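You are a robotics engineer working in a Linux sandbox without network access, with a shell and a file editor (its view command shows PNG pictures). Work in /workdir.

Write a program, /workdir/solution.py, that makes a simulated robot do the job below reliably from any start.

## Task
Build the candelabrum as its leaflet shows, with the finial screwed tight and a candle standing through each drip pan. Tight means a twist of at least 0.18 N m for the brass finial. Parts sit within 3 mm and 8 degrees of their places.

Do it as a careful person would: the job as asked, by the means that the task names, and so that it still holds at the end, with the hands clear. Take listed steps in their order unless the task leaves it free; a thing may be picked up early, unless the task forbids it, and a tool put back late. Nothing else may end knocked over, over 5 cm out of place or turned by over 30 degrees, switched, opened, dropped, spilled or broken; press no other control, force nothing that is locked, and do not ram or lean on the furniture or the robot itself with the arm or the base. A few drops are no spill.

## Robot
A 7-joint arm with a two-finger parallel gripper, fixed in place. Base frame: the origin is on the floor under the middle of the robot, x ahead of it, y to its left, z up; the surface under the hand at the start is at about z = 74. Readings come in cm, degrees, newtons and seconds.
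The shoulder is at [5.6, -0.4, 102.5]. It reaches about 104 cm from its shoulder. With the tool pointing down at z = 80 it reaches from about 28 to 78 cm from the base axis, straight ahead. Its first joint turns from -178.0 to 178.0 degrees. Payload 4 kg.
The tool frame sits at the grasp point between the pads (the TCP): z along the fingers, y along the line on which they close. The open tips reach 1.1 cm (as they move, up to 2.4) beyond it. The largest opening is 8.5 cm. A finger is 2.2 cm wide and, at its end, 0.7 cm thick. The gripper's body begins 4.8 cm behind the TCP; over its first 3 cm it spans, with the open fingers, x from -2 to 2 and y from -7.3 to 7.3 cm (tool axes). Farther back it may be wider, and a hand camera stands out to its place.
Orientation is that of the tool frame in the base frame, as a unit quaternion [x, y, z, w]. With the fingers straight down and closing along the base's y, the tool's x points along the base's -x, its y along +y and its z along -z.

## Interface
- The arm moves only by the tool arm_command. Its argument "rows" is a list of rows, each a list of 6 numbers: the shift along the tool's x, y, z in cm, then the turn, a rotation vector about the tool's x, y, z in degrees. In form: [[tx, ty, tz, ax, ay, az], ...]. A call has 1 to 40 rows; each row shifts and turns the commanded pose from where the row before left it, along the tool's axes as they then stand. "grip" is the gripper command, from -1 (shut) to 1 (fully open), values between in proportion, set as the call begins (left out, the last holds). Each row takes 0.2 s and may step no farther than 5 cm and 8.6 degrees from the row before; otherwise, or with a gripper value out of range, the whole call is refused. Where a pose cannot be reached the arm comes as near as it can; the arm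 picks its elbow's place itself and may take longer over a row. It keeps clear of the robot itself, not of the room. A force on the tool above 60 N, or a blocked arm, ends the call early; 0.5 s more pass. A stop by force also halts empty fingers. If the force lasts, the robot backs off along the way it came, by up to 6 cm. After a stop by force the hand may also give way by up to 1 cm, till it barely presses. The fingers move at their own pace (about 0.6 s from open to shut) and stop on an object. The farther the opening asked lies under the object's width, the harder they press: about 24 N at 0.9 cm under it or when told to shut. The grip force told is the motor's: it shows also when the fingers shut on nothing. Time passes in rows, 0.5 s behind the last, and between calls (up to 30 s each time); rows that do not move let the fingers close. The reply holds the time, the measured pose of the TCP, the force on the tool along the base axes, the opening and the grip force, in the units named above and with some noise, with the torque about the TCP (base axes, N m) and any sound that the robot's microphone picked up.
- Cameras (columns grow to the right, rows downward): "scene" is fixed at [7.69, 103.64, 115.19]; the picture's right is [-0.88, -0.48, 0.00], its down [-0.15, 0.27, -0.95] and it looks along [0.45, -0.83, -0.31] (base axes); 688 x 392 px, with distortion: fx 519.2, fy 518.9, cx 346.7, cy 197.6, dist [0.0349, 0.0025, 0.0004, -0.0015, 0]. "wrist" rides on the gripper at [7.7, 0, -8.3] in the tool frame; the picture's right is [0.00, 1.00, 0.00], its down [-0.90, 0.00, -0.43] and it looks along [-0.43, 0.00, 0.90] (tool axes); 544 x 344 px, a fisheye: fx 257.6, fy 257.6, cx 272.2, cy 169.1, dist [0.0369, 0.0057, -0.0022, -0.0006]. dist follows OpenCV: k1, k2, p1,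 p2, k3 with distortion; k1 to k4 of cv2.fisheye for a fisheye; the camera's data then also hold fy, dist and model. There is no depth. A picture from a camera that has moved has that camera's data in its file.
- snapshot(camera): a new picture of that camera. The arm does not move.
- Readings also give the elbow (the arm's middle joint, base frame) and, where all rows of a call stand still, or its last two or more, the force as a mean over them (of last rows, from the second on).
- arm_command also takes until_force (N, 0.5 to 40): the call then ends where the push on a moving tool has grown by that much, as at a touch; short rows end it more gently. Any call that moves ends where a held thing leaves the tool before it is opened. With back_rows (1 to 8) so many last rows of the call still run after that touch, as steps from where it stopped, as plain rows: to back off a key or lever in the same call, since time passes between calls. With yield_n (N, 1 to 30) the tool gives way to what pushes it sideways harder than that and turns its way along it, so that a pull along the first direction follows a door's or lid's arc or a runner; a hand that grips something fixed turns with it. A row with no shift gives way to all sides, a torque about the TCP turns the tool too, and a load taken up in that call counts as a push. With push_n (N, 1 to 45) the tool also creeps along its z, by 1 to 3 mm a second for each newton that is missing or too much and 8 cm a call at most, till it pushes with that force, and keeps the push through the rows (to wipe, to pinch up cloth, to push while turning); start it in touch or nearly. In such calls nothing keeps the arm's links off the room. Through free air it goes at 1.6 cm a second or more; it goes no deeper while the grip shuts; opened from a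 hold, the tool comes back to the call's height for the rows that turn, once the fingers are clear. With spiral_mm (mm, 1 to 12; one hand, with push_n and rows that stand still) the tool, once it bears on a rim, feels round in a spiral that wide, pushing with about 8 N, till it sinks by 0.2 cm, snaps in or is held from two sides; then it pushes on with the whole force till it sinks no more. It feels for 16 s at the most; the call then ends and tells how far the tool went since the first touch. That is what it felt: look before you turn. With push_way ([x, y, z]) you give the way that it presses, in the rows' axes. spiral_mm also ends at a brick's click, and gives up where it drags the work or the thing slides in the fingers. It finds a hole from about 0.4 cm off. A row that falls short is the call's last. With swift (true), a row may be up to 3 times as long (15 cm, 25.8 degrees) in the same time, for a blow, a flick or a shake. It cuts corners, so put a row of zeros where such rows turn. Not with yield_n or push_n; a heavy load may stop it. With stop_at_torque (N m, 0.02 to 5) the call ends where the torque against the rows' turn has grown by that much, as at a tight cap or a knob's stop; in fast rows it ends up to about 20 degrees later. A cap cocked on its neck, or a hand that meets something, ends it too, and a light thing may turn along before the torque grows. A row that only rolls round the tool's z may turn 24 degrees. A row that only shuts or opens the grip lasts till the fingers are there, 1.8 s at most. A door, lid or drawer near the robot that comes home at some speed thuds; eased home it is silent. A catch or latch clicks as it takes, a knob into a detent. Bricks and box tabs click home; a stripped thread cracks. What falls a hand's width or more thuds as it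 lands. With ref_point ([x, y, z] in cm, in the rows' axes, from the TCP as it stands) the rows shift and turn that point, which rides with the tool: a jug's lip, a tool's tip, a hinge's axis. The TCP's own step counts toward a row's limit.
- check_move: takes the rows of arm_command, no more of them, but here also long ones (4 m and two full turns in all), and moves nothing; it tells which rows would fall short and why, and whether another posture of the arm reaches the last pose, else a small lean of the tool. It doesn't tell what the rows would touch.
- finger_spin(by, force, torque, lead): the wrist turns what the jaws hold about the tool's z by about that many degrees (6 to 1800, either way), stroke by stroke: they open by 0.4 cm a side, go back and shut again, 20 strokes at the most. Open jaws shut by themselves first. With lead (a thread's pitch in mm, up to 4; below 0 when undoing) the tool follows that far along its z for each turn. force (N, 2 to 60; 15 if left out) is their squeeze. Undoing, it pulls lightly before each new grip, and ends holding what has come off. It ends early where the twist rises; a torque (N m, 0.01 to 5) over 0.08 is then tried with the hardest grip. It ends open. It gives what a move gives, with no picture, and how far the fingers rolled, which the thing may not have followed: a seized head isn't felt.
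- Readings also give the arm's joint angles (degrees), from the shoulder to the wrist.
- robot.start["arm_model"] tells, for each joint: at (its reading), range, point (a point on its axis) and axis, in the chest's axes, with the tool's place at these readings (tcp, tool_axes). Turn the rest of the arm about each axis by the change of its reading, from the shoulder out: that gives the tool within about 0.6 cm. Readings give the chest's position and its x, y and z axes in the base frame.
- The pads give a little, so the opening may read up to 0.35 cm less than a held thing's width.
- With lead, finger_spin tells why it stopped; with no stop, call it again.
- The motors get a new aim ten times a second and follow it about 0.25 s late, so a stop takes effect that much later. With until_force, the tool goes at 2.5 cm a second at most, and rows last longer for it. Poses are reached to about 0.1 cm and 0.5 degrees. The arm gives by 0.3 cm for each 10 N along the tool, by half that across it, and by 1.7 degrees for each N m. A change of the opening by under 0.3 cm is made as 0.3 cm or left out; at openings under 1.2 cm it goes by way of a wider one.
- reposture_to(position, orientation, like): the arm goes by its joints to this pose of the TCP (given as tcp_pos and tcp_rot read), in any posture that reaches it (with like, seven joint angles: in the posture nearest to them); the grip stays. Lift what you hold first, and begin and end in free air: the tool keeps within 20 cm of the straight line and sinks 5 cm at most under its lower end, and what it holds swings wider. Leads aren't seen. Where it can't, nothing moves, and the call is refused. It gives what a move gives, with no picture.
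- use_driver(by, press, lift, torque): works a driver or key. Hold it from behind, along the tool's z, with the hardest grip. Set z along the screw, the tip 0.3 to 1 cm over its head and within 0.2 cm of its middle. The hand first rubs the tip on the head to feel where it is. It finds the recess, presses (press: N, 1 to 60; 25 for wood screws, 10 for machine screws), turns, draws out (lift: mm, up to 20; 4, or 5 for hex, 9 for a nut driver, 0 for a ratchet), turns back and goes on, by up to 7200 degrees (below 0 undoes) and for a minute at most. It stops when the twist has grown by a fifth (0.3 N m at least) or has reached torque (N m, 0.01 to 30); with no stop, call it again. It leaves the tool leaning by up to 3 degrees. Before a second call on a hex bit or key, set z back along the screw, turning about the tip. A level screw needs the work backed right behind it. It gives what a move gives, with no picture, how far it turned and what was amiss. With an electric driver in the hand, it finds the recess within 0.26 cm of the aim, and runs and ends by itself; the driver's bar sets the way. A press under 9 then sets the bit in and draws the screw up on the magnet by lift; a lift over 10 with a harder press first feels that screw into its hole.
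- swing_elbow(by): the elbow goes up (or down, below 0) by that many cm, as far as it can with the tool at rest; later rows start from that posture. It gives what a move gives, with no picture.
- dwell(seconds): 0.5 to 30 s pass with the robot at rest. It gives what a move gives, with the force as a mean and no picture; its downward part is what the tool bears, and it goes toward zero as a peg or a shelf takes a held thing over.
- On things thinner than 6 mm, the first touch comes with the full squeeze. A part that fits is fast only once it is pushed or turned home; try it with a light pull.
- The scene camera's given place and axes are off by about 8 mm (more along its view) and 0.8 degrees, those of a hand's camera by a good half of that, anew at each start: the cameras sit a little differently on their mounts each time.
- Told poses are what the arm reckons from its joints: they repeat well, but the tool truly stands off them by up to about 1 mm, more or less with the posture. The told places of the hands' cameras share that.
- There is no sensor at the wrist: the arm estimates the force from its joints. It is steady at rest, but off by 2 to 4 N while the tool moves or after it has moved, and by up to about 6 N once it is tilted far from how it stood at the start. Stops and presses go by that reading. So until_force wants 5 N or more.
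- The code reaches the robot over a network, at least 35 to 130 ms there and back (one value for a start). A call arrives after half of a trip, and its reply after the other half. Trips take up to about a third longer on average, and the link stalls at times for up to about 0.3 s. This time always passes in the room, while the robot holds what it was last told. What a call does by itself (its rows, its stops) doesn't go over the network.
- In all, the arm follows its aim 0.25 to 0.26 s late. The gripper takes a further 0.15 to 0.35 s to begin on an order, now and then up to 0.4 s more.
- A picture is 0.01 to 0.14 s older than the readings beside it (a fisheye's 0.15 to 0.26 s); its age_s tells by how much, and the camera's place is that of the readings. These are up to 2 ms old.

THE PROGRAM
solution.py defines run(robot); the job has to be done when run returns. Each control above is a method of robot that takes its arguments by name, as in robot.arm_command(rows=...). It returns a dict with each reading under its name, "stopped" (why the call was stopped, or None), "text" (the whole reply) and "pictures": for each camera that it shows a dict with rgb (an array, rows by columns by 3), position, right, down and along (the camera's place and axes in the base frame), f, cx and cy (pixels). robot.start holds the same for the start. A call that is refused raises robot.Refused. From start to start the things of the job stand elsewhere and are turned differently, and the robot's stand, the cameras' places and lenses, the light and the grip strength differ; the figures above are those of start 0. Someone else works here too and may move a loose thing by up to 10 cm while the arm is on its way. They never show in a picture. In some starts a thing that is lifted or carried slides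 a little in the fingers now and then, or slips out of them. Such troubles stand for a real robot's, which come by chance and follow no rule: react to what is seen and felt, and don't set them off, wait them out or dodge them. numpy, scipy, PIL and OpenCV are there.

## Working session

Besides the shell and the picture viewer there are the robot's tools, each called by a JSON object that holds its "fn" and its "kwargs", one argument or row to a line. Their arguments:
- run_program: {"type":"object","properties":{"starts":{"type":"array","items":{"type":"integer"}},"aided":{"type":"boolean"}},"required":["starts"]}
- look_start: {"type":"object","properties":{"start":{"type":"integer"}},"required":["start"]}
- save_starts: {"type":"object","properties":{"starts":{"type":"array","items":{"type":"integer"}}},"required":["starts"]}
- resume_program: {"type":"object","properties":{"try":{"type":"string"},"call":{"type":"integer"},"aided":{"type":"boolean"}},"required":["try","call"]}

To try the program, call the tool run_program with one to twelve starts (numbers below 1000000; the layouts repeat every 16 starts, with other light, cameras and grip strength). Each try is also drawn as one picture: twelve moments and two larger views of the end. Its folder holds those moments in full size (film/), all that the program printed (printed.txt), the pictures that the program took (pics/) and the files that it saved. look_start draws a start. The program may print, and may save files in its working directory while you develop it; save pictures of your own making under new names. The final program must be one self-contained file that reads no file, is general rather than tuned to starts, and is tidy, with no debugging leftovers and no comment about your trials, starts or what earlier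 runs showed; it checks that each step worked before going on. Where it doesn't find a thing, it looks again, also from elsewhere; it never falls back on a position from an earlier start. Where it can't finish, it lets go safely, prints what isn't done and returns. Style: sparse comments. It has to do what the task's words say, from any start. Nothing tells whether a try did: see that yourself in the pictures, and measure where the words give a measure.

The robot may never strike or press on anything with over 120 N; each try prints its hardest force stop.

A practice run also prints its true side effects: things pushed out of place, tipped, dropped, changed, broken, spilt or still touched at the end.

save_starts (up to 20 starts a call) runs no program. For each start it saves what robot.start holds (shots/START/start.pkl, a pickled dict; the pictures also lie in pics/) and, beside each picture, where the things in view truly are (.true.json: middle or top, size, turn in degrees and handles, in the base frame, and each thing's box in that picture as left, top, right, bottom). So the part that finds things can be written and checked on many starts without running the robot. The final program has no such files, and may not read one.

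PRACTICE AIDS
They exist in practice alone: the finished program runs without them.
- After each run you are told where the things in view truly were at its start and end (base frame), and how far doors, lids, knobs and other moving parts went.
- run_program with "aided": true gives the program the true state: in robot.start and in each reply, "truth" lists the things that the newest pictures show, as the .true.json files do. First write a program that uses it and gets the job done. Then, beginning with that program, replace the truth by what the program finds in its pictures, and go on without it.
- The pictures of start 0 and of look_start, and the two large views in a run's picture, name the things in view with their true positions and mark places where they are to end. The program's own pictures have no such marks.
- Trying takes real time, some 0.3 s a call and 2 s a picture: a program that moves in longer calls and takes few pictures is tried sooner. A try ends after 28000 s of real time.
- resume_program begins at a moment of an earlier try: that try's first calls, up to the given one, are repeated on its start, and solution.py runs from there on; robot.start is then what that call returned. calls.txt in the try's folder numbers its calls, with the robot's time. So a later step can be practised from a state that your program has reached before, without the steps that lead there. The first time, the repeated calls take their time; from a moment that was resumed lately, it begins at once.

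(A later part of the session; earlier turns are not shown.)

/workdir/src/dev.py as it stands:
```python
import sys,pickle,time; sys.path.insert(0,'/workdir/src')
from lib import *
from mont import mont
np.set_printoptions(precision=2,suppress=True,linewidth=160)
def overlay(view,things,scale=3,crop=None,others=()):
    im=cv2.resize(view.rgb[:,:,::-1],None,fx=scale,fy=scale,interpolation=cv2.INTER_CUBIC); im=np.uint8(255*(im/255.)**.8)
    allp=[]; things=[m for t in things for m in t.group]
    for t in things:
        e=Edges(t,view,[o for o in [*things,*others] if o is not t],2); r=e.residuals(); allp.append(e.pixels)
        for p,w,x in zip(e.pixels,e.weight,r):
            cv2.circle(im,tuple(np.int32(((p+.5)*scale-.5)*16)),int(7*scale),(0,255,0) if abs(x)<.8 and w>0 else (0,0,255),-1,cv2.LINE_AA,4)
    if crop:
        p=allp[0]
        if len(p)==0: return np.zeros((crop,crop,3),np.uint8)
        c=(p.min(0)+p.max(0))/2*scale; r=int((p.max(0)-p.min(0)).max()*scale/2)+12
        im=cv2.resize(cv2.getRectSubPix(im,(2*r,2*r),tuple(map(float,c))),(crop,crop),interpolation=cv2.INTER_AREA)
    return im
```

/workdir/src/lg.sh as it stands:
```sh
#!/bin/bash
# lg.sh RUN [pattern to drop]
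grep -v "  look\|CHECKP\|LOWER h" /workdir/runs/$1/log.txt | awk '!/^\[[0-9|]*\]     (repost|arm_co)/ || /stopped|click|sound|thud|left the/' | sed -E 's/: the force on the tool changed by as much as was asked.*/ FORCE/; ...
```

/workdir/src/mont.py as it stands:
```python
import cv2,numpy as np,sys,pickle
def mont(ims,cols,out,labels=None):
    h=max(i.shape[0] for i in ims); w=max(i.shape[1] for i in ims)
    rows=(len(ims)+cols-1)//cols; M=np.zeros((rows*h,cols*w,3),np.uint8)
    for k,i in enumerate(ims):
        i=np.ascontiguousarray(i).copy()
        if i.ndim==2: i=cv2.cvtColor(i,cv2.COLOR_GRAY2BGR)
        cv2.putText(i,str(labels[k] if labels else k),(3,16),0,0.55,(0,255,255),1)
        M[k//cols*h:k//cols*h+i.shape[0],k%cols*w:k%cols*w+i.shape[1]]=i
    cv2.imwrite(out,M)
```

```bash
cd /workdir/src; for s in 1 2 ; do echo == $s; W=200 ./lg.sh 015_start$s | grep "PLAN\|TORQUES\|TROUBLE\|SLID\|COAX\|finger\|DONE\|SEATED\|GONE\|INJECT\|STOCK\|REFUSED" | cut -c1-200; done
```

```text
== 1
[0|1] TROUBLE nothing has been seen yet []
[43|14] STOCK lacking []
[43|16] PLAN stem at [69.42 -8.48 77.89] tilt 0 cost 1.6 (pick lean 50 roll 0, o1.6, b5) -> GOAL
[73|17] SEATED stem
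[73|19] PLAN hub at [60.83 -9.39 75.59] tilt 0 cost 1.9 (pick lean 30 roll 0, o1.6, b5) -> GOAL
[106|20] SEATED hub
[106|22] PLAN finial at [51.38 0.38 75.38] tilt 89 cost 5.0 (pick lean -29 roll 0, o1.6, b5) -> park [ 41.41 -11.48 74. ] tilt 0
[141|27] PLAN SPARE arm at [84.77 39.74 75.52] tilt 85 cost 4.6 (pick lean 38 roll -0, o1.6, b5) -> park [31.86 43.63 74.61] tilt 85
[177|30] PLAN arm at [60.51 15.76 75.5 ] tilt 85 cost 3.7 (pick lean 5 roll 0, o1.6, b5) -> GOAL
[207|31] held q 0.74 SLID d [-0.06 -0. -0.04] [-2.43 -5.75 -0.98] tilt 5.8 true 2 [-0. -0.06 0. ]
[224|31] SEATED arm
[224|32] PLAN arm at [44.23 26.72 77.9 ] tilt 4 cost 0.1 (pick lean -4 roll 4, o1.6, b5) -> GOAL
[244|37] held q 0.34 SLID d [0.02 0.04 0.36] [-0.08 0.82 -1.29] tilt 0.9 true 1 [0.34 0.06 0.03]
[247|42] held q 0.47 SLID d [0.6 0.01 0.02] [ 0.06 -8.71 -2.86] tilt 8.5 true 2 [-0.19 0.09 0.03]
[255|46] held q 0.38 SLID d [-0.02 0.01 0.16] [ 0.26 -0.35 -2.35] tilt 0.2 true 7 [-0.02 0.12 0.43]
[257|46] TROUBLE the arm has slid in the fingers []
[257|46] STOCK lacking []
[270|53] COAX
[271|53] COAXED h 1.73
[275|57] held q 0.40 SLID d [-0.71 0. -0.23] [-0.61 45.98 -2.79] tilt 46.2 true 51 [0.15 0.17 0.59]
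[279|58] NOT SEATED arm
[279|58] TROUBLE the arm does not sit right [array([63.07, 6.46, 88.18])]
[292|59] NOT SEATED arm
[292|59] NOT SEATED arm
[292|60] NOT SEATED arm
[303|62] STOCK lacking []
[303|65] PLAN arm at [57.7 40.91 78.88] tilt 2 cost 0.0 (pick lean -2 roll 2, o1.6, b5) -> GOAL
[337|67] SEATED arm
[337|72] PLAN arm at [37.87 49.66 75.52] tilt 85 cost 3.4 (pick lean -25 roll -0, o1.6, b5) -> GOAL
[371|73] SEATED arm
[371|76] TROUBLE there is no way to grasp the arm []
[371|76] STOCK lacking []
[371|80] TROUBLE there is no way to grasp the arm []
[403|82] STOCK lacking []
[403|85] TROUBLE there is no way to grasp the arm []
[403|85] STOCK lacking []
[403|88] TROUBLE there is no way to grasp the arm []
[403|88] STOCK lacking []
[403|92] TROUBLE there is no way to grasp the arm []
[433|94] STOCK lacking []
[433|97] TROUBLE there is no way to grasp the arm []
[433|97] STOCK lacking []
[433|100] TROUBLE there is no way to grasp the arm []
[433|100] STOCK lacking []
[433|103] TROUBLE there is no way to grasp the arm []
 if DEV['troubles'] > MAX_TROUBLES: raise SystemExit
== 2
[0|1] TROUBLE nothing has been seen yet []
[43|13] STOCK lacking []
[43|15] PLAN stem at [51.09 5.67 77.89] tilt 0 cost 1.6 (pick lean 50 roll 0, o1.6, b5) -> GOAL
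[59|15] INJECT (array([-0.02, 0.3 , 0. ]), array([0., 0., 0.]))
[76|16] SEATED stem
[76|18] PLAN hub at [ 38.34 -13.87 75.59] tilt 0 cost 2.1 (pick lean 30 roll -0, o1.6, b5) -> GOAL
[93|18] INJECT (array([-0.09, 0.29, 0. ]), array([0., 0., 0.]))
[114|19] COAX
[115|19] COAXED h 0.43
[122|20] SEATED hub
[122|21] PLAN arm at [44.84 31.91 78.51] tilt 5 cost 0.4 (pick lean 5 roll 5, o1.6, b5) -> GOAL
[136|22] INJECT (array([0., 0., 0.]), array([ 1.37, -3.22, 0. ]))
[156|23] SEATED arm
[156|24] PLAN arm at [52.55 47.83 77.79] tilt 18 cost 1.0 (pick lean 18 roll -9, o1.6, b5) -> GOAL
[170|25] INJECT (array([0.25, 0.16, 0. ]), array([0., 0., 0.]))
[196|26] COAX
[197|26] COAXED h -0.23
[204|26] SEATED arm
[204|27] PLAN arm at [75.65 40.34 77.96] tilt 4 cost 1.2 (pick lean 39 roll 4, o1.6, b5) -> GOAL
[218|27] INJECT (array([0., 0., 0.]), array([-2.83, -2.06, 0. ]))
[244|29] COAX
[245|29] COAXED h 2.09
[246|29] COAX
[247|29] COAXED h 2.01
[251|32] held q 0.47 SLID d [-0.06 -0.23 0.61] [-0.59 -0.09 0.57] tilt 8.7 true 27 [-0.43 0.21 2.43]
[255|33] NOT SEATED arm
[255|33] TROUBLE the arm does not sit right [array([66.39, 2.07, 88.17])]
[267|34] NOT SEATED arm
[267|35] NOT SEATED arm
[278|38] STOCK lacking []
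[278|40] PLAN arm at [24.04 38.08 75.67] tilt 69 cost 1.8 (pick lean -29 roll -0, o1.6, b5) -> GOAL
[312|42] SEATED arm
[312|44] TROUBLE there is no way to grasp the arm []
[312|44] STOCK lacking []
[312|47] TROUBLE there is no way to grasp the arm []
[344|49] STOCK lacking []
[344|51] TROUBLE there is no way to grasp the arm []
[344|51] STOCK lacking []
[344|52] TROUBLE there is no way to grasp the arm []
[344|52] STOCK lacking []
[344|55] TROUBLE there is no way to grasp the arm []
[374|57] STOCK lacking []
[374|59] TROUBLE there is no way to grasp the arm []
[374|59] STOCK lacking []
[374|61] TROUBLE there is no way to grasp the arm []
[374|61] STOCK lacking []
[374|63] TROUBLE there is no way to grasp the arm []
[404|65] STOCK lacking []
[404|67] TROUBLE there is no way to grasp the arm []
 if DEV['troubles'] > MAX_TROUBLES: raise SystemExit
```

```bash
cd /workdir/src; grep -E "^\[(41[0-9]|42[0-9]|43[0-9]|44[0-9]|45[0-9]|46[0-2])\|" ../runs/015_start7/log.txt | grep -v "  look\|CHECKP" | sed -E 's/  +/ /g' | cut -c1-330
```

```text
[410|46] arm_co {'rows': 2} t673 [49.13 42.51 98.45] F [-0.7 0.8 -2. ] M [-0.07 -0.02 0.02] o 2.77 g 32.9 
[411|46] arm_co {'rows': 2} t674 [47.59 39.98 98.38] F [-1.3 0.5 -1.1] M [-0.09 -0.06 0.07] o 2.77 g 32.7 
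[413|46] held q 0.55 d [-0.02 0.03 -0.02] [-0.03 -0.03 -0.07] tilt 0.4 
[413|46] sight base [49.08 42.5 73.97] yaw 44.5 q 0.78 goal [49.11 42.49 92.22]
[414|46] arm_co {'rows': 3} t677 [49.09 42.57 98.33] F [-1.6 0.6 -0.8] M [-0.1 -0.35 -0.13] o 2.77 g 33.0 
[415|46] arm_co {'rows': 2} t678 [49.11 42.53 97.12] F [-1.7 0.4 1. ] M [-0.14 -0.3 0.02] o 2.77 g 32.5 
[416|46] arm_co {'rows': 1} t678 [49.21 42.56 97. ] F [-1.3 0.7 0.2] M [ 0. -0.14 0.13] o 2.77 g 32.8 
[417|46] arm_co {'rows': 1} t679 [49.14 42.59 97.17] F [-2.2 0.1 -0.9] M [ 0.08 -0.21 0.19] o 2.77 g 32.8 
[418|46] arm_co {'rows': 36, 'until_force': 7} t683 [48.99 42.51 95.97] F [-1.1 0.5 0.8] M [ 0.05 0.06 -0.02] o 2.77 g 32.8 stopped in row 18: the force on the tool changed by as much as was asked; the commanded pose now lies on the row's line, as far along as the tool got stopped in row 18: the force on the tool changed by as m
[418|46] LOWERED h 0.58
[420|49] held q 0.52 SLID d [-0.61 0.06 1.11] [ 0.13 -30.53 -0.36] tilt 30.0 
[421|49] finger {'by': 1080, 'force': 15, 'torque': 0.28, 'lead': 1.25} t751 [48.96 42.51 95.74] F [-1. 0.2 -0.2] M [-0.06 -0.12 -0.12] o 4.18 g 0.1 mean force: [-0.84, 0.16, -0.21]|fingers rolled: 910.0|strokes: 6 
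[423|50] seen finial 0.17 (q 0.66 off [-0. 0.02 0.17] tilt 0.4) (q 0.28 off [-0.01 0. 0.68] tilt 0.1)
[424|50] finger {'by': 1080, 'force': 15, 'torque': 0.28, 'lead': 1.25} t812 [49.01 42.49 95.43] F [-1.2 -0.3 0.3] M [ 0.01 -0.04 0.06] o 4.18 g 0.0 mean force: [-1.29, -0.32, 0.31]|fingers rolled: 720.0|strokes: 5 
[426|50] seen finial 0.06 (q 0.76 off [-0.03 0.01 0.06] tilt 0.3) (q 0.28 off [-0.02 0.01 0.69] tilt 0.2)
[427|50] finger {'by': 1080, 'force': 15, 'torque': 0.28, 'lead': 1.25} t877 [49. 42.48 95.41] F [-1.2 -0.2 0.4] M [ 0.14 -0.09 -0.13] o 4.18 g 0.0 the twist at the wrist rose to the torque asked for mean force: [-1.13, -0.25, 0.37]|fingers rolled: 553.0|strokes: 6|stopped: the twist at the wrist rose to the torque asked for 
[429|50] seen finial 0.03 (q 0.57 off [-0. -0.03 0.03] tilt 0.1) (q 0.41 off [-0. -0.03 0.72] tilt 0.2)
[430|50] finger {'by': 90, 'force': 15, 'torque': 0.28, 'lead': 1.25} t891 [48.96 42.48 95.42] F [-0.6 0.5 0.3] M [ 0.18 -0.01 0.04] o 4.18 g 0.2 the twist at the wrist rose to the torque asked for mean force: [-0.5, 0.44, 0.28]|fingers rolled: 1.0|strokes: 2|stopped: the twist at the wrist rose to the torque asked for 
[432|51] seen finial 0.04 (q 0.61 off [-0.01 -0.03 0.04] tilt 0.2) (q 0.35 off [-0.01 -0.01 0.71] tilt 0.2)
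[432|51] seen finial 0.04 (q 0.62 off [-0.01 -0.03 0.04] tilt 0.2) (q 0.35 off [-0.01 -0.01 0.71] tilt 0.2)
[432|51] SEATED finial
[433|51] arm_co {'rows': 1} t894 [48.95 42.5 95.43] F [-1. 0.5 -0.3] M [ 0.04 -0.15 -0.04] o 4.18 g 0.0 
[434|51] arm_co {'rows': 1} t894 [48.96 42.48 95.41] F [-1.9 0.9 0.5] M [ 0.02 -0.22 -0.14] o 4.18 g 0.1 
[435|51] arm_co {'rows': 1} t895 [48.95 42.49 95.43] F [-1.5 -0.1 -0.1] M [ 0.08 -0.16 -0.09] o 4.18 g 0.0 
[436|51] dwell {'seconds': 0.6} t896 [48.98 42.46 95.42] F [-1.6 -0.1 -0.1] M [ 0.09 -0.17 -0.08] o 4.18 g 0.1 mean force: [-1.55, -0.09, -0.13] 
[437|51] arm_co {'rows': 2, 'grip': -1.0} t898 [48.98 42.47 95.42] F [-1.9 -0.2 1.1] M [ 0.01 -0.1 -0.1 ] o 2.77 g 32.7 mean force: [-1.54, 0.04, 0.06] 
[438|51] arm_co {'rows': 2, 'grip': -1.0} t899 [48.98 42.47 95.42] F [-2.1 -0.2 0.5] M [ 0.14 -0.22 -0.08] o 2.77 g 33.3 mean force: [-1.52, 0.28, 0.28] 
[439|51] arm_co {'rows': 1} t900 [48.98 42.47 95.42] F [-1.5 -0.1 -0.2] M [ 0.12 -0.23 0.08] o 2.77 g 33.0 
[440|51] dwell {'seconds': 0.6} t901 [48.98 42.47 95.42] F [-1.7 -0.4 0.2] M [ 0.13 -0.22 0.04] o 2.77 g 33.2 mean force: [-1.39, -0.02, 0.16] 
[441|51] arm_co {'rows': 1} t902 [48.98 42.47 95.42] F [-1.6 -0.4 0. ] M [ 0.11 -0.22 0.11] o 2.77 g 33.1 
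[442|51] dwell {'seconds': 0.6} t903 [48.98 42.47 95.42] F [-1.6 -0.4 0.7] M [ 0. -0.08 0.03] o 2.77 g 32.9 mean force: [-1.35, -0.16, 0.11] 
[443|51] arm_co {'rows': 1} t903 [48.97 42.47 95.42] F [-1.4 -0.2 -0.1] M [ 0.07 -0.11 0.16] o 2.77 g 32.9 
[444|51] dwell {'seconds': 0.6} t905 [48.97 42.47 95.42] F [-1.3 0.2 -0.1] M [-0.05 -0.07 0.06] o 2.77 g 32.8 mean force: [-1.57, -0.19, 0.17] 
[445|51] arm_co {'rows': 1} t905 [48.97 42.47 95.42] F [-1.6 -0.4 0. ] M [ 0.12 -0.19 0.13] o 2.77 g 32.8 
[446|51] dwell {'seconds': 0.6} t907 [48.97 42.47 95.42] F [-1.1 0.2 -0.2] M [-0.04 -0.06 0.02] o 2.77 g 33.2 mean force: [-1.36, -0.06, 0.16] 
[447|51] arm_co {'rows': 1} t907 [48.97 42.47 95.42] F [-1.5 -0.4 -0.1] M [ 0.16 -0.18 0.11] o 2.77 g 33.3 
[448|51] dwell {'seconds': 0.6} t908 [48.96 42.47 95.42] F [-0.9 0.4 -0.2] M [-0.04 -0.07 0.04] o 2.77 g 33.2 mean force: [-1.29, -0.08, 0.16] 
[449|51] arm_co {'rows': 1} t909 [48.96 42.47 95.42] F [-1.2 -0.6 0.3] M [ 0.1 -0.14 0.18] o 2.77 g 32.5 
[450|51] dwell {'seconds': 0.6} t910 [48.96 42.47 95.42] F [-1.8 -1.1 0.6] M [ 0.23 -0.18 0.03] o 2.77 g 32.9 mean force: [-1.23, -0.56, 0.43] 
[451|51] arm_co {'rows': 1} t911 [48.96 42.47 95.42] F [-0.8 -0.2 0.1] M [ 0.21 -0.19 0.09] o 2.77 g 32.5 
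[452|51] dwell {'seconds': 0.6} t912 [48.96 42.47 95.42] F [-0.7 -0.2 0.1] M [ 0.06 -0.03 0. ] o 2.77 g 32.6 mean force: [-1.15, -0.53, 0.47] 
[453|51] arm_co {'rows': 1} t913 [48.96 42.47 95.42] F [-1.5 -1.2 1. ] M [ 0.17 -0.11 0.12] o 2.77 g 32.8 
[454|51] dwell {'seconds': 0.6} t914 [48.96 42.47 95.42] F [-1.1 -0.3 0.2] M [ 0.23 -0.23 0. ] o 2.77 g 33.2 mean force: [-1.14, -0.55, 0.46] 
[455|51] arm_co {'rows': 2, 'grip': -0.0117647058823529} t916 [48.96 42.47 95.42] F [-1.2 -0.6 0.1] M [ 0.15 -0.12 -0.11] o 4.25 g 0.1 mean force: [-1.16, -0.55, 0.17] 
[455|51] TORQUES [0.12 0.11 0.14 0.1 0.12 0.11 0.08 0.08]
[455|52] PLAN drip pan at [69.26 32.15 75.19] tilt 0 cost 1.0 (pick lean 10 roll 0, o1.6, b5) -> GOAL
[456|52] arm_co {'rows': 5} t918 [ 49.02 42.45 100.4 ] F [-1.7 0.1 -1.9] M [ 0.17 -0.08 -0.13] o 4.25 g 0.0 
[457|52] arm_co {'rows': 1} t919 [ 48.98 42.46 101.5 ] F [-0.4 0.2 -1.4] M [-0.03 -0.09 -0.17] o 4.25 g 0.1 
[458|52] repost {} t921 [ 68.3 31.76 100.92] F [-2.9 0.9 -0.1] M [-0.01 -0.5 0.06] o 4.25 g 0.0 [27. 52. -0. 32. 1. 86. -6.]
[459|52] arm_co {'rows': 2, 'grip': 0.6823529411764706} t922 [ 68.29 31.78 100.89] F [-2.8 0.9 -0.4] M [ 0.04 -0.51 0.04] o 7.16 g 0.1 mean force: [-2.81, 0.93, -0.37] 
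[462|52] arm_co {'rows': 8} t926 [68.29 31.66 81.71] F [-0.6 -0.6 0.1] M [ 0.01 -0.03 -0.11] o 7.16 g 0.1 
```

```bash
cd /workdir/src; cat p2_parts.py; ls ../runs/015_start7 | head -20; cat ../runs/015_start7/printed.txt | tail -30 | cut -c1-400
```

```text
# ---------------------------------------------------------------- the parts

TABLE = 74.0
CUP, SOCKET, PEG = 8.2, 1.95, 2.33


def spread(points, count):
    """So many of the points, each as far as can be from those before it."""
    chosen, distance = [], np.linalg.norm(points - points.mean(0), axis=1)
    for _ in range(count):
        chosen.append(points[np.argmax(distance)])
        distance = np.minimum(distance if len(chosen) > 1 else np.inf, np.linalg.norm(points - chosen[-1], axis=1))
    return np.array(chosen)


class Kind:
    """A sort of part, modelled upright. Fold is its symmetry about its axis, 0 for round; rests are the tilts it can lie at."""

    def __init__(self, name, material, shape, anchor, fold=0, painted=None):
        self.name, self.material, self.shape, self.fold = name, material, shape, fold
        self.anchor = np.array(anchor, float)
        self.skin = shape.skin(0.45 if shape.radius < 8 else 0.7)
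        self.probes = spread(self.skin if painted is None else self.skin[painted(self.skin)], 64)
        self.landmarks = spread(self.skin, 24)
        self.hull = shape.vertices[ConvexHull(shape.vertices).vertices]
        volumes = np.linalg.det(shape.corners)
        self.balance = volumes @ shape.corners.sum(1) / 4 / volumes.sum()
        tilts = np.arange(-1, 182)
        ups = np.c_[-np.sin(np.radians(tilts)), np.zeros(len(tilts)), np.cos(np.radians(tilts))]
        height = ((self.balance - self.hull) @ ups.T).max(0)
        self.rests = tilts[1:-1][(height == ndimage.minimum_filter1d(height, 9))[1:-1]]


def arm_shape():
    bends = [(0.4, 0.66), (1.3, 1.0), (2.3, 0.7), (3.3, -0.07), (4.3, -0.98), (5.3, -1.44), (6.3, -1.49), (7.25, -1.11),
             (7.97, -0.28), (8.15, 0.7)]
    path = CubicSpline(np.linspace(0, 1, 10), [(x, 0, z) for x, z in bends])
    return Shape([lathe([(0.26, -PEG), (0.4, 0.25 - PEG), (0.4, 0.01)], 4),
                  block((-0.55, -0.55, 0), (0.55, 0.55, 1.4)),
                  pipe(path(np.linspace(0, 1, 22)), 0.435),
                  lathe([(0.75, 0.55), (1.44, 1.16), (1.44, 3.8), (1.21, 3.8), (1.21, 1.6)], at=shift(CUP))], crease=60)


def bead_shape(profile, bore, crease=30):
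    return Shape([lathe(profile)], [(circle(0, 0, profile[-1][1], bore), UP), (circle(0, 0, 0, bore), -UP)], crease)


BASE = Kind('marble base', 'marble', Shape([
    block((-6.25, -6.25, 0), (6.25, 6.25, 2.78)),
    lathe([(4.17, 2.78), (4.17, 3.1), (2.63, 3.23), (1.85, 4.3)], 40),
    lathe([(0.41, 4.3), (0.41, 17.2), (0.24, 17.83)], 4),
    lathe([(0.3, 17.83), (0.3, 19.29), (0.19, 19.4)], 12)], crease=60),
    (0, 0, 2.0), 4, lambda p: np.hypot(p[:, 0], p[:, 1]) > 5.5)
STEM = Kind('stem', 'blue', bead_shape(
    [(1.75, 0), (1.7, 0.1), (1.2, 1.13), (2.46, 3.4), (2.46, 4.95), (1.56, 6.13), (1.37, 6.6)], 0.6), (0, 0, 3.9))
HUB = Kind('hub', 'brass', Shape(
    [lathe([(2.9, 0), (2.9, 3.2)], 48)],
    [(square(*heading(a)[:2] * SOCKET, 3.2, 0.42), UP) for a in (0, 90, 180, 270)]
    + [(square(0, 0, 3.2, 0.42), UP), (square(0, 0, 0, 0.42), -UP)]), (0, 0, 1.6), 4)
ARM = Kind('arm', 'brass', arm_shape(), (CUP, 0, 2.3), 1)
CROWN = Kind('crown', 'blue', bead_shape([(1.15, 0), (1.15, 1.75), (2.56, 2.2), (2.56, 3.05), (1.0, 4)], 0.58), (0, 0, 2.6))
FINIAL = Kind('finial', 'brass', Shape(
    [lathe([(0.9, 0), (0.9, 0.42), (0.72, 0.6), (1.05, 0.95), (1.31, 1.3), (1.4, 1.7), (1.4, 2.45), (1.09, 3.3), (0.45, 4.05), (0.03, 4.4)], 24)],
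    [(circle(0, 0, 0, 0.3, 12), -UP)], 80), (0, 0, 2.1))
PAN = Kind('drip pan', 'glass', Shape(
    [lathe([(1.8, 0), (1.8, 0.8), (2.77, 1.25), (2.77, 2.1), (2.62, 2.1), (2.62, 1.4), (1.15, 1.0), (1.15, 0.7), (1.6, 0.7), (1.6, 0)],
           closed=True)], crease=95), (0, 0, 1.2))
CANDLE = Kind('candle', 'wax', Shape(
    [lathe([(0.87, 0), (1.03, 0.2), (1.03, 9.7), (0.8, 10.47), (0.14, 10.6)], 24)], crease=80), (0, 0, 6.0))
RACK = Kind('rack', 'teak', Shape(
    [block((-2.55, -11.5, 0), (18.45, 11.5, 0.75)), block((-1.92, -11, 0.75), (1.92, 11, 3.3)),
     block((15.27, -11, 0.75), (17.65, 11, 3.95))], [(square(16.47, y, 3.95, 0.42), UP) for y in (-9, -3, 3, 9)]), (8, 0, 1.0), 1)
RACK.skin = RACK.skin[cKDTree(np.c_[[0] * 4, [-9, -3, 3, 9]]).query(RACK.skin[:, :2])[0] > 1.55]
RACK.skin = RACK.skin[cKDTree(np.c_[[16.47] * 4, [-9, -3, 3, 9]]).query(RACK.skin[:, :2])[0] > 1.05]
FIXTURES = (BASE, RACK)
ARM_SIDES = [pose(axes=axes_from((0.09, side, 0.085), (1, 0, 0)).T) for side in (1, -1)]


def settled(kind, place):
    """The attitude that a part takes on a level top when let go in the given one."""
    if kind is ARM:
        side = ARM_SIDES[int(place[2, 1] < 0)]
        return turn(z=bearing(place[:3, 0]) - bearing(side[:3, 0])) @ side
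    rest = kind.rests[np.argmin(np.abs(kind.rests - angle_between(place[:3, 2], UP)))]
    if rest in (0, 180):
        return pose(axes=axes_from(UP * np.sign(place[2, 2]), place[:3, 0] + 1e-6))
    return turn(z=bearing(place[:3, 2])) @ turn(y=rest)


class Thing:
    """One part in the room. Leeway tells how far its pose may be wrong: three shifts and three turns."""

    def __init__(self, kind, place=np.eye(4)):
        self.kind, self.shape, self.pose = kind, kind.shape, place
        self.riders = []
        self.matches, self.quality = [], 0.0
        self.allow()

    def allow(self, leeway=(1, 1, 1, 10, 10, 10), axes=np.eye(3), about=None):
        self.leeway, self.leeway_axes = np.array(leeway, float), axes
        self.hinge = self.kind.anchor if about is None else apply(inverse(self.pose), about)
        return self

    @property
    def pivot(self):
        return apply(self.pose, self.hinge)

    @property
    def centre(self):
        return apply(self.pose, self.kind.anchor)

    @property
    def tilt(self):
        return angle_between(self.pose[:3, 2], UP)

    @property
    def bottom(self):
        return apply(self.pose, self.kind.hull)[:, 2].min()

    @property
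    def group(self):
        return [self, *self.riders]

    def put(self, place):
        move = place @ inverse(self.pose)
        for rider in self.riders:
            rider.pose = move @ rider.pose
        self.pose = place

    def copy(self, place):
        twin = Thing(self.kind, self.pose)
        twin.riders = [Thing(rider.kind, rider.pose) for rider in self.riders]
        twin.put(place)
        return twin


# ---------------------------------------------------------------- the hand's bulk

def tip_reach(opening):
    return np.sqrt(5.71 ** 2 - (opening / 2 - 0.49) ** 2) - 3.2


def finger_boxes(opening):
    """Corners of the boxes that hold the finger on the tool's +y side."""
    side, tip = opening / 2, tip_reach(opening)
    return [((-1.12, side, tip - 1.3), (1.12, side + 0.8, tip)),
            ((-1.12, side, tip - 3.9), (1.12, side + 1.45, tip - 1.3)),
            ((-2.05, side - 0.1, tip - 6.0), (2.05, side + 3.2, tip - 3.7)),
            ((-2.05, 0.0, -7.8), (2.05, max(side + 3.2, 6.2), -4.7)),
            ((-2.05, max(side - 2.2, 0.0), -4.7), (2.05, side + 3.2, max(tip - 5.3, -4.6)))]


@functools.lru_cache(64)
def finger_screen(opening):
    return Shape([block(low, high, turn(z=a)) for low, high in finger_boxes(opening) for a in (0, 180)])
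calls.txt
film
film.png
log.txt
pics
printed.txt
solution.py
state_106.pkl
state_120.pkl
state_138.pkl
state_154.pkl
state_176.pkl
state_191.pkl
state_214.pkl
state_229.pkl
state_248.pkl
state_262.pkl
state_282.pkl
state_297.pkl
state_314.pkl
riders 16 troubles 0 cpu 97 rss 255
```

```bash
cd /workdir/src; grep -E "^\[(23[5-9]|2[4-7][0-9])\|" ../runs/015_start1/log.txt | grep -v "CHECKP\|mean force" | sed -E 's/: the force on the tool changed by as much as was asked.*/ FORCE/; s/  +/ /g; s/M \[[^]]*\]//' | cut -c1-190; cat show.py
```

```text
[235|32] arm_co {'rows': 2} t399 [44.06 26.42 82.87] F [ 0.7 0.7 -0.7]  o 4.48 g 0.0 
[236|32] arm_co {'rows': 9, 'until_force': 9} t401 [44.11 26.51 79.34] F [-0.3 0.3 0. ]  o 4.48 g 0.1 
[239|32] arm_co {'rows': 5} t406 [44.11 26.53 83.35] F [ 1.7 0.9 -2.4]  o 2.88 g 32.3 
[239|32] PICKED moved [-0. 0.04 0.04] open 2.88
[239|32] PUT arm [63.08 6.52 88.17] lean 0
[240|32] arm_co {'rows': 8} t408 [ 44.06 26.56 101.29] F [-0.2 2.3 -0.2]  o 2.84 g 32.3 
[241|32] repost {} t412 [ 52.81 21.79 101.74] F [ 0.3 1. -0.6]  o 2.84 g 33.1 [23. 29. -2. 74. -0. 76. 49.]
[242|32] repost {} t417 [ 60.87 14.68 101.75] F [-1.1 1.1 -1.1]  o 2.84 g 33.2 [ 15. 37. 0. 59. -0. 84. -21.]
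[244|32] look 46
[244|37] held q 0.34 SLID d [0.02 0.04 0.36] [-0.08 0.82 -1.29] tilt 0.9 true 1 [0.34 0.06 0.03]
[244|38] sight base [62.87 4.5 74. ] yaw -6.5 q 0.78 goal [63.05 6.4 88.19]
[245|38] arm_co {'rows': 4} t424 [60.95 14.67 96.23] F [ 1.1 0.5 -0.9]  o 2.84 g 32.4 
[247|38] look 47
[247|42] held q 0.47 SLID d [0.6 0.01 0.02] [ 0.06 -8.71 -2.86] tilt 8.5 true 2 [-0.19 0.09 0.03]
[247|42] sight base [62.85 4.5 74. ] yaw -6.4 q 0.78 goal [63.01 6.4 88.19]
[248|42] arm_co {'rows': 3} t432 [62.96 14.71 96.18] F [-0.8 2.1 -1.3]  o 2.84 g 32.4 
[249|42] arm_co {'rows': 2} t432 [63.11 14.65 94.78] F [-0.1 0.8 -1.5]  o 2.84 g 33.3 
[250|42] arm_co {'rows': 1} t433 [63.01 14.84 94.89] F [ 0.8 0.3 -1.8]  o 2.84 g 32.3 
[251|42] arm_co {'rows': 1} t434 [62.98 14.77 94.88] F [ 0.5 0.1 -1.4]  o 2.84 g 32.6 
[252|42] arm_co {'rows': 5, 'until_force': 9} t436 [63.07 14.66 94.02] F [0.5 0.8 0.3]  o 2.84 g 32.8 stopped in row 5 FORCE
[253|42] arm_co {'rows': 7, 'until_force': 7} t438 [62.98 14.81 93.89] F [-0.7 1.3 1.6]  o 2.84 g 32.7 stopped in row 7 FORCE
[253|42] LOWERED h 1.97
[255|42] look 48
[255|46] held q 0.38 SLID d [-0.02 0.01 0.16] [ 0.26 -0.35 -2.35] tilt 0.2 true 7 [-0.02 0.12 0.43]
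[256|46] arm_co {'rows': 1} t444 [63.01 14.72 94.75] F [ 0.1 0.1 -2.3]  o 2.8 g 32.8 
[257|46] arm_co {'rows': 2} t445 [63.02 14.74 96.21] F [-0.2 0.2 -2.2]  o 2.8 g 32.7 
[257|46] TROUBLE the arm has slid in the fingers []
[257|46] STOCK lacking []
[257|46] PUT arm [63.01 6.4 88.19] lean 9
[258|46] arm_co {'rows': 3} t446 [ 63.01 14.75 102.21] F [ 0.3 1.4 -2.1]  o 2.8 g 32.7 
[259|46] repost {} t447 [ 59.96 14.81 102.31] F [ 1.7 1.3 -2.6]  o 2.8 g 32.9 [ 17. 30. 0. 72. 4. 71. -31.]
[261|46] look 49
[261|49] held q 0.41 d [ 0. -0.01 0. ] [ 0.19 -0.03 -1.39] tilt 0.3 true 7 [-0.05 0.16 0.3 ]
[261|49] sight base [62.88 4.51 74. ] yaw -6.4 q 0.78 goal [63.04 6.42 88.18]
[262|49] arm_co {'rows': 4} t454 [60.12 14.76 96.25] F [-0.2 0.5 -1.4]  o 2.8 g 32.7 
[264|49] look 50
[264|53] held q 0.41 d [0.01 0. 0.01] [ 0.15 -0.12 -1.11] tilt 0.2 true 7 [-0.01 0.1 0.32]
[264|53] sight base [62.86 4.51 74. ] yaw -6.5 q 0.79 goal [63.01 6.41 88.18]
[265|53] arm_co {'rows': 3} t460 [62.98 14.8 96.34] F [-0.4 -0.9 -0.9]  o 2.8 g 32.9 
[266|53] arm_co {'rows': 2} t461 [63.16 14.78 95.02] F [ 1.1 0.8 -1.2]  o 2.8 g 32.9 
[267|53] arm_co {'rows': 1} t462 [63.01 14.84 95. ] F [ 1.2 0.5 -1.8]  o 2.8 g 32.8 
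[268|53] arm_co {'rows': 1} t463 [63.09 14.76 95.05] F [ 0.5 1.8 -1.9]  o 2.8 g 33.0 
[269|53] arm_co {'rows': 5, 'until_force': 9} t465 [63.07 14.81 93.95] F [-1.7 0.2 1.3]  o 2.8 g 33.2 stopped in row 5 FORCE
[270|53] arm_co {'rows': 6, 'until_force': 7} t467 [63.05 14.8 93.9 ] F [-0.3 0.3 0.6]  o 2.8 g 32.3 stopped in row 6 FORCE
[270|53] LOWERED h 1.77
[270|53] COAX
[271|53] arm_co {'rows': 40, 'push_n': 7, 'push_way': [-0.14865370119704327, 8.797378381242629e-05, 0.9888893109853263]} t476 [63.2 14.89 93.84] F [-0.3 1.5 6.6]  o 2.8 g 32.9 
[271|53] COAXED h 1.73
[272|53] arm_co {'rows': 2, 'until_force': 9} t476 [63.16 15.09 93.45] F [-2.8 2.9 10.5]  o 2.88 g 33.1 
[273|53] arm_co {'rows': 27, 'until_force': 7} t482 [63.14 14.62 90.57] F [1.7 2.9 2.2]  o 2.84 g 32.4 
[273|53] LOWERED h -1.60
[275|53] look 51
[275|57] held q 0.40 SLID d [-0.71 0. -0.23] [-0.61 45.98 -2.79] tilt 46.2 true 51 [0.15 0.17 0.59]
[277|57] arm_co {'rows': 6} t492 [62.37 14.7 95.41] F [-0.6 1. 0.6]  o 4.08 g 0.0 
[279|57] look 52
[279|58] seen arm None (q 0.02 off [-0. 0.04 0. ] tilt 2.0) (q 0.02 off [-0. 0.05 0.7 ] tilt 2.0)
[279|58] NOT SEATED arm
[279|58] TROUBLE the arm does not sit right [array([63.07, 6.46, 88.18])]
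import sys,importlib.util,numpy as np,cv2
sys.path.insert(0,'/workdir/src')
from mont import mont
src=open('/workdir/src/lib.py').read()+open('/workdir/src/hooks.py').read()
exec(compile(src,'lib','exec'))
exec(open('/workdir/src/dev.py').read().split('np.set_printoptions(precision=2,suppress=True,linewidth=160)')[1])
def getview(run,n):
    v,th,truth=undump(f'/workdir/runs/{run}/view_{n:03d}.pkl'); things=[Thing(k,p) for k,p in th]
    load=v.load; v.load=None
    return v,things,truth
if __name__=='__main__':
    scale=float(sys.argv[1]); cols=int(sys.argv[2]); ims=[]; labels=[]
    for a in sys.argv[3:]:
        run,ns=a.split(':')
        for n in map(int,ns.split(',')):
            v,things,_=getview(run,n); ims.append(overlay(v,things,scale) if things else cv2.resize(v.rgb[:,:,::-1],None,fx=scale,fy=scale)); labels.append(f'{run}:{n}')
    mont(ims,cols,'/workdir/v/a.png',labels)
```

```bash
cd /workdir/src; python show.py 1.5 2 015_start1:45,46,47,48 && echo ok; cat p3_vision.py
```

```text
ok


# ---------------------------------------------------------------- pictures

CAMERA = pose((7.7, 0, -8.3), np.column_stack([(0, 1, 0), (-0.9026, 0, -0.4305), (-0.4305, 0, 0.9026)]))


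def ramp(values, low, high):
    return np.clip((values - low) / (high - low), 0, 1).astype(np.float32)


def sample(image, pixels):
    grid = np.asarray(pixels, np.float32).reshape(-1, 2)
    rows = -(-max(len(grid), 1) // 1024)
    padded = np.zeros((rows * 1024, 2), np.float32)
    padded[:len(grid)] = grid
    values = cv2.remap(image, padded.reshape(rows, 1024, 2), None, cv2.INTER_LINEAR, borderMode=cv2.BORDER_REPLICATE)
    return values.reshape(rows * 1024, -1)[:len(grid)].reshape(pixels.shape[:-1] + image.shape[2:])


class Lens:
    """A camera's optics, and the correction of its told place that the pictures reveal."""

    def __init__(self, picture):
        self.focal = np.array([picture['f'], picture['fy']], float)
        self.centre = np.array([picture['cx'], picture['cy']], float)
        self.dist = np.array(picture['dist'], float)
        self.fisheye = picture['model'] == 'fisheye'
        self.size = np.array(picture['rgb'].shape[1::-1])
        self.error = np.eye(4)
        self.masks = {}
        grid = np.dstack(np.meshgrid(*map(np.arange, self.size))).reshape(-1, 1, 2).astype(float)
        matrix = np.array([[self.focal[0], 0, self.centre[0]], [0, self.focal[1], self.centre[1]], [0, 0, 1]])
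        flat = (cv2.fisheye if self.fisheye else cv2).undistortPoints(grid, matrix, self.dist)[:, 0]
        self.rays = unit(np.c_[flat, np.ones(len(flat))]).reshape(self.size[1], self.size[0], 3).astype(np.float32)

    def project(self, points):
        xy, z = points[..., :2], points[..., 2:]
        if self.fisheye:
            radius = np.linalg.norm(xy, axis=-1, keepdims=True) + 1e-9
            theta = np.minimum(np.arctan2(radius, z), 1.5)
            flat = xy / radius * theta * np.polyval([*self.dist[::-1], 1], theta ** 2)
        else:
            k1, k2, p1, p2 = self.dist[:4]
            flat = xy / np.maximum(z, 1e-3)
            square_radius = (flat ** 2).sum(-1, keepdims=True)
            flat = flat * (1 + k1 * square_radius + k2 * square_radius ** 2 + 2 * flat @ [[p2], [p1]])
            flat += square_radius * [p2, p1]
        return flat * self.focal + self.centre

    def hand_mask(self, opening):
        """The pixels that show the fingers or lie outside the lens's circle."""
        key = round(opening, 1)
        if key not in self.masks:
            grid = np.dstack(np.meshgrid(*map(np.arange, self.size)))[::2, ::2]
            mount = CAMERA @ self.error
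            rays = self.rays[::2, ::2] @ mount[:3, :3].T
            mask = ~self.covers(grid, -1) | [np.isfinite(finger_screen(key).depth(mount[:3, 3], row)) for row in rays]
            self.masks[key] = cv2.resize(mask.astype(np.uint8), tuple(map(int, self.size)), interpolation=cv2.INTER_NEAREST)
        return self.masks[key]

    def covers(self, pixels, margin=3):
        within = ((pixels > margin) & (pixels < self.size - 1 - margin)).all(-1)
        if self.fisheye:
            within &= np.linalg.norm(pixels - self.centre, axis=-1) < 1.06 * self.focal[0] - margin
        return within


class View:
    """One picture with its camera's place, the hand in it and how much each pixel looks like each material."""

    def __init__(self, picture, lens, opening, wood=None):
        self.lens = lens
        axes = np.column_stack([picture['right'], picture['down'], picture['along']])
        self.told = pose(picture['position'], Rotation.from_matrix(axes).as_matrix())
        self.tool = self.told @ inverse(CAMERA)
        self.opening = opening
        self.rgb = np.asarray(picture['rgb'])
        self.wood = self.wood_tint() if wood is None else wood
        self.load = None
        self.maps = {}

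    @property
    def camera(self):
        return self.told @ self.lens.error

    @property
    def eye(self):
        return self.camera[:3, 3]

    def moved_to(self, tool):
        other = copy.copy(self)
        other.tool, other.told = tool, tool @ CAMERA
        return other

    def project(self, points):
        return self.lens.project(apply(inverse(self.camera), points))

    def rays(self, pixels):
        return unit(sample(self.lens.rays, np.asarray(pixels)) @ self.camera[:3, :3].T)

    def onto(self, pixels, height):
        rays = self.rays(pixels)
        return self.eye + rays * (height - self.eye[2]) / np.minimum(rays[..., 2:], -1e-3)

    def shows(self, thing):
        return self.lens.covers(self.project(apply(thing.pose, thing.kind.landmarks)), 8).mean() > 0.15

    def cover(self, things, grow=0):
        """The pixels that the things, or the hand for None, take up."""
        mask = np.zeros(self.rgb.shape[:2], np.uint8)
        for thing in [*things, self.load] if None in things and self.load else things:
            if thing is None:
                mask |= self.lens.hand_mask(self.opening)
            elif self.lens.covers(self.project(apply(thing.pose, thing.kind.hull)), -40).any():
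                corners = apply(thing.pose, thing.shape.corners)
                front = ((self.eye - corners[:, 0]) * (thing.shape.normals @ thing.pose[:3, :3].T)).sum(1) > 0
                for triangle in np.int32(np.round(self.project(corners[front]) * 8)):
                    cv2.fillConvexPoly(mask, triangle, 1, shift=3)
        return cv2.dilate(mask, cv2.getStructuringElement(cv2.MORPH_ELLIPSE, (2 * grow + 1,) * 2)) > 0

    def tints(self):
        logs = np.log(cv2.GaussianBlur(self.rgb.astype(np.float32), (0, 0), 0.7) + 6)
        return logs[..., 0] - logs[..., 1], logs[..., 1] - logs[..., 2], logs[..., 1]

    def wood_tint(self):
        red, yellow, light = self.tints()
        likely = (red > 0.15) & (red < 0.55) & (yellow > 0.2) & (yellow < 0.8) & (light > np.percentile(light, 50))
        return np.array([np.median(channel[likely]) for channel in (red, yellow)]) if likely.any() else np.array([0.33, 0.45])

    @staticmethod
    def table_light(red, yellow, light):
        return np.percentile(np.r_[light[(np.abs(red) < 0.1) & (np.abs(yellow) < 0.15)], 4.0], 75)

    def material(self, name):
        if name not in self.maps:
            red, yellow, light = self.tints()
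            red, yellow = red - self.wood[0], yellow - self.wood[1]
            lit = ramp(light, 2.9, 3.4)
            self.maps[name] = np.uint8(255 * {
                'brass': lambda: ramp(yellow - 0.25 * np.maximum(red, 0), 0.08, 0.4),
                'gleaming brass': lambda: np.maximum(self.material('brass'), ramp(light, 5.44, 5.52)),
                'wax': lambda: ramp(yellow - 0.25 * np.maximum(red, 0), 0.08, 0.4),
                'blue': lambda: ramp(-yellow - 0.5 * red, 0.35, 0.9),
                'glass': lambda: ramp(-red, 0.08, 0.3) * ramp(yellow, -0.9, -0.65) * lit,
                'marble': lambda: ramp(-yellow - red, 0.15, 0.55) * ramp(yellow, -0.9, -0.65) * lit,
                'teak': lambda: ramp(red - 0.3 * np.maximum(yellow, 0), 0.05, 0.18) * ramp(-yellow, -0.5, -0.3),
                'wood': lambda: ramp(-np.abs(red - 0.02), -0.14, -0.08) * ramp(-np.abs(yellow - 0.04), -0.24, -0.14)
                * ramp(light - self.table_light(red, yellow, light), -0.75, -0.55),
            }[name]())
        return self.maps[name].astype(np.float32) / 255

    def hidden(self, points, things, slack=0.06, hand=True):
        """Which points lie behind the hand or any of the things."""
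        screens = [(thing.shape, thing.pose) for thing in things]
        if hand:
            screens.append((finger_screen(round(self.opening, 1)), self.tool))
        hidden = np.zeros(len(points), bool)
        for shape, place in screens:
            back = inverse(place)
            eye = apply(back, self.eye)
            rays = apply(back, points) - eye
            hidden |= shape.depth(eye, rays) < 1 - slack / np.linalg.norm(rays, axis=1)
        return hidden


# ---------------------------------------------------------------- fitting models to edges

class Edges:
    """The picture edges nearest to a thing's outline in one view."""

    def __init__(self, thing, view, others, reach):
        eye = apply(inverse(thing.pose), view.eye)
        scale = view.lens.focal[0] / np.linalg.norm(thing.shape.middle - eye)
        spacing = max(3.0 / scale, thing.shape.radius / 30)
        local, along, outward, rim = thing.shape.outline(eye, spacing)
        along, outward = along @ thing.pose[:3, :3].T, outward @ thing.pose[:3, :3].T
        points = apply(thing.pose, local)
        pixels = view.project(points)
        across = unit((view.project(points + 0.01 * along) - pixels)[:, ::-1] * [1, -1])
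        across *= np.sign(((view.project(points + 0.01 * outward) - pixels) * across).sum(1) + 1e-12)[:, None]
        keep = ~view.hidden(points + 0.02 * outward, [thing], hand=False)
        self.whole = keep.sum()
        keep &= view.lens.covers(pixels, reach + 3)
        aside = unit(np.cross(along, points - view.eye)) * 2.0 / scale
        others = [*others, view.load] if view.load and view.load is not thing else others
        for side in (aside, -aside):
            keep[keep] = ~view.hidden(points[keep] + side[keep], others, 0.25)
        self.thing, self.view = thing, view
        self.local, self.pixels, self.across, self.rim = local[keep], pixels[keep], across[keep], rim[keep]
        self.search(reach)

    def search(self, reach):
        steps = np.arange(-reach - 2, reach + 2.01, 0.5)
        lines = self.pixels[:, None] + self.across[:, None] * steps[:, None]
        sideways = self.across[:, None, ::-1] * [1, -1]
        rgb = self.view.rgb.astype(np.float32)
        colours = sum(sample(rgb, lines + k * sideways) for k in (-1, 0, 1)) / 3
        slope = np.linalg.norm(colours[:, 4:] - colours[:, :-4], axis=2)[:, 1:-1]
        slope /= np.sqrt(colours.mean((1, 2)) + 20)[:, None]
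        likeness = sample(self.view.material(self.thing.kind.material.replace('brass', 'gleaming brass')), lines)
        drop = (likeness[:, :-6] - likeness[:, 6:]) * self.rim[:, None]
        offsets = steps[3:-3]
        peak = (slope[:, 1:-1] >= slope[:, :-2]) & (slope[:, 1:-1] > slope[:, 2:])
        merit = np.minimum(slope / 4, 1) ** 0.7 * np.clip(1 + 2.5 * drop, 0.3, None) * np.exp(-0.5 * (offsets / reach) ** 2)
        best = np.argmax(merit[:, 1:-1] * peak, axis=1) + 1
        rows = np.arange(len(best))
        before, top, after = (slope[rows, best + k] for k in (-1, 0, 1))
        offset = offsets[best] + 0.25 * np.clip((before - after) / np.minimum(before - 2 * top + after, -1e-6), -1, 1)
        self.target = self.pixels + self.across * offset[:, None]
        self.weight = ramp(top, 0.6, 2.5) * peak[rows, best - 1]
        self.contrast = drop[:, len(offsets) // 2]

    def residuals(self):
        return ((self.target - self.view.project(apply(self.thing.pose, self.local))) * self.across).sum(1)

    def slopes(self, pivot):
        """How the residuals fall with a small move of the thing, and with one of the camera."""
        camera = self.view.camera
        points = apply(self.thing.pose, self.local)
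        seen = apply(inverse(camera), points)
        project = self.view.lens.project
        gain = np.column_stack([((project(seen + step) - project(seen)) * self.across).sum(1) for step in 1e-3 * np.eye(3)]) * 1e3
        world = gain @ camera[:3, :3].T
        degree = np.pi / 180
        return np.c_[world, np.cross(points - pivot, world) * degree], -np.c_[gain, np.cross(seen, gain) * degree]


def tukey(residuals, limit):
    return np.clip(1 - (residuals / limit) ** 2, 0, 1) ** 2


def fit(things, views, others=(), reaches=(6, 4, 2.5, 2), calibrate=None):
    """Moves the things, as far as their leeway allows, till their outlines lie on the edges in the views."""
    count = 6 * len(things) + 6
    begun = [(thing.pose.copy(), thing.pivot) for thing in things]
    everything = list(dict.fromkeys(member for thing in (*things, *others) for member in thing.group))
    for reach in reaches:
        found = [(k, Edges(member, view, [other for other in everything if other is not member], reach))
                 for k, thing in enumerate(things) for member in thing.group for view in views if view.shows(member)]
        found = [(k, edges) for k, edges in found if len(edges.local) > 5]
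        for _ in range(3):
            normal, pull = np.eye(count) * 1e-6, np.zeros(count)
            for k, edges in found:
                residuals = edges.residuals()
                own, camera = edges.slopes(things[k].pivot)
                weight = edges.weight * tukey(residuals, 0.3 + 0.7 * reach) / (1 + len(residuals) / 100)
                slopes = np.c_[own, camera * (edges.view.lens is calibrate)]
                slots = np.r_[6 * k:6 * k + 6, count - 6:count]
                normal[np.ix_(slots, slots)] += slopes.T @ (slopes * weight[:, None])
                pull[slots] += slopes.T @ (weight * residuals)
            for k, (thing, (start, pivot)) in enumerate(zip(things, begun)):
                frame = np.kron(np.eye(2), thing.leeway_axes)
                stiffness = frame @ np.diag(1 / np.square(thing.leeway)) @ frame.T
                normal[6 * k:6 * k + 6, 6 * k:6 * k + 6] += stiffness
                pull[6 * k:6 * k + 6] -= stiffness @ np.r_[thing.pivot - pivot, rotation_between(start, thing.pose)]
            if calibrate:
                stiffness = 1 / np.square([0.5, 0.5, 1.0, 0.6, 0.6, 0.6])
                normal[-6:, -6:] += np.diag(stiffness)
                pull[-6:] -= stiffness * np.r_[calibrate.error[:3, 3], rotation_between(np.eye(4), calibrate.error)]
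            step = np.linalg.solve(normal, pull).reshape(-1, 6)
            for thing, move in zip(things, step):
                thing.put(pose(move[:3]) @ spun(thing.pose, move[3:], thing.pivot))
            if calibrate:
                calibrate.error = calibrate.error @ pose(step[-1, :3]) @ turn(*step[-1, 3:])
    for k, thing in enumerate(things):
        thing.matches = [edges for j, edges in found if j == k]
    return [agreement(thing.matches) for thing in things]


def agreement(matches):
    """The share of the outline that lies on an edge."""
    total = sum(len(edges.local) for edges in matches)
    return sum((np.minimum(2 * edges.weight, 1) * tukey(edges.residuals(), 2.0)).sum() for edges in matches) / (total + 10)
```

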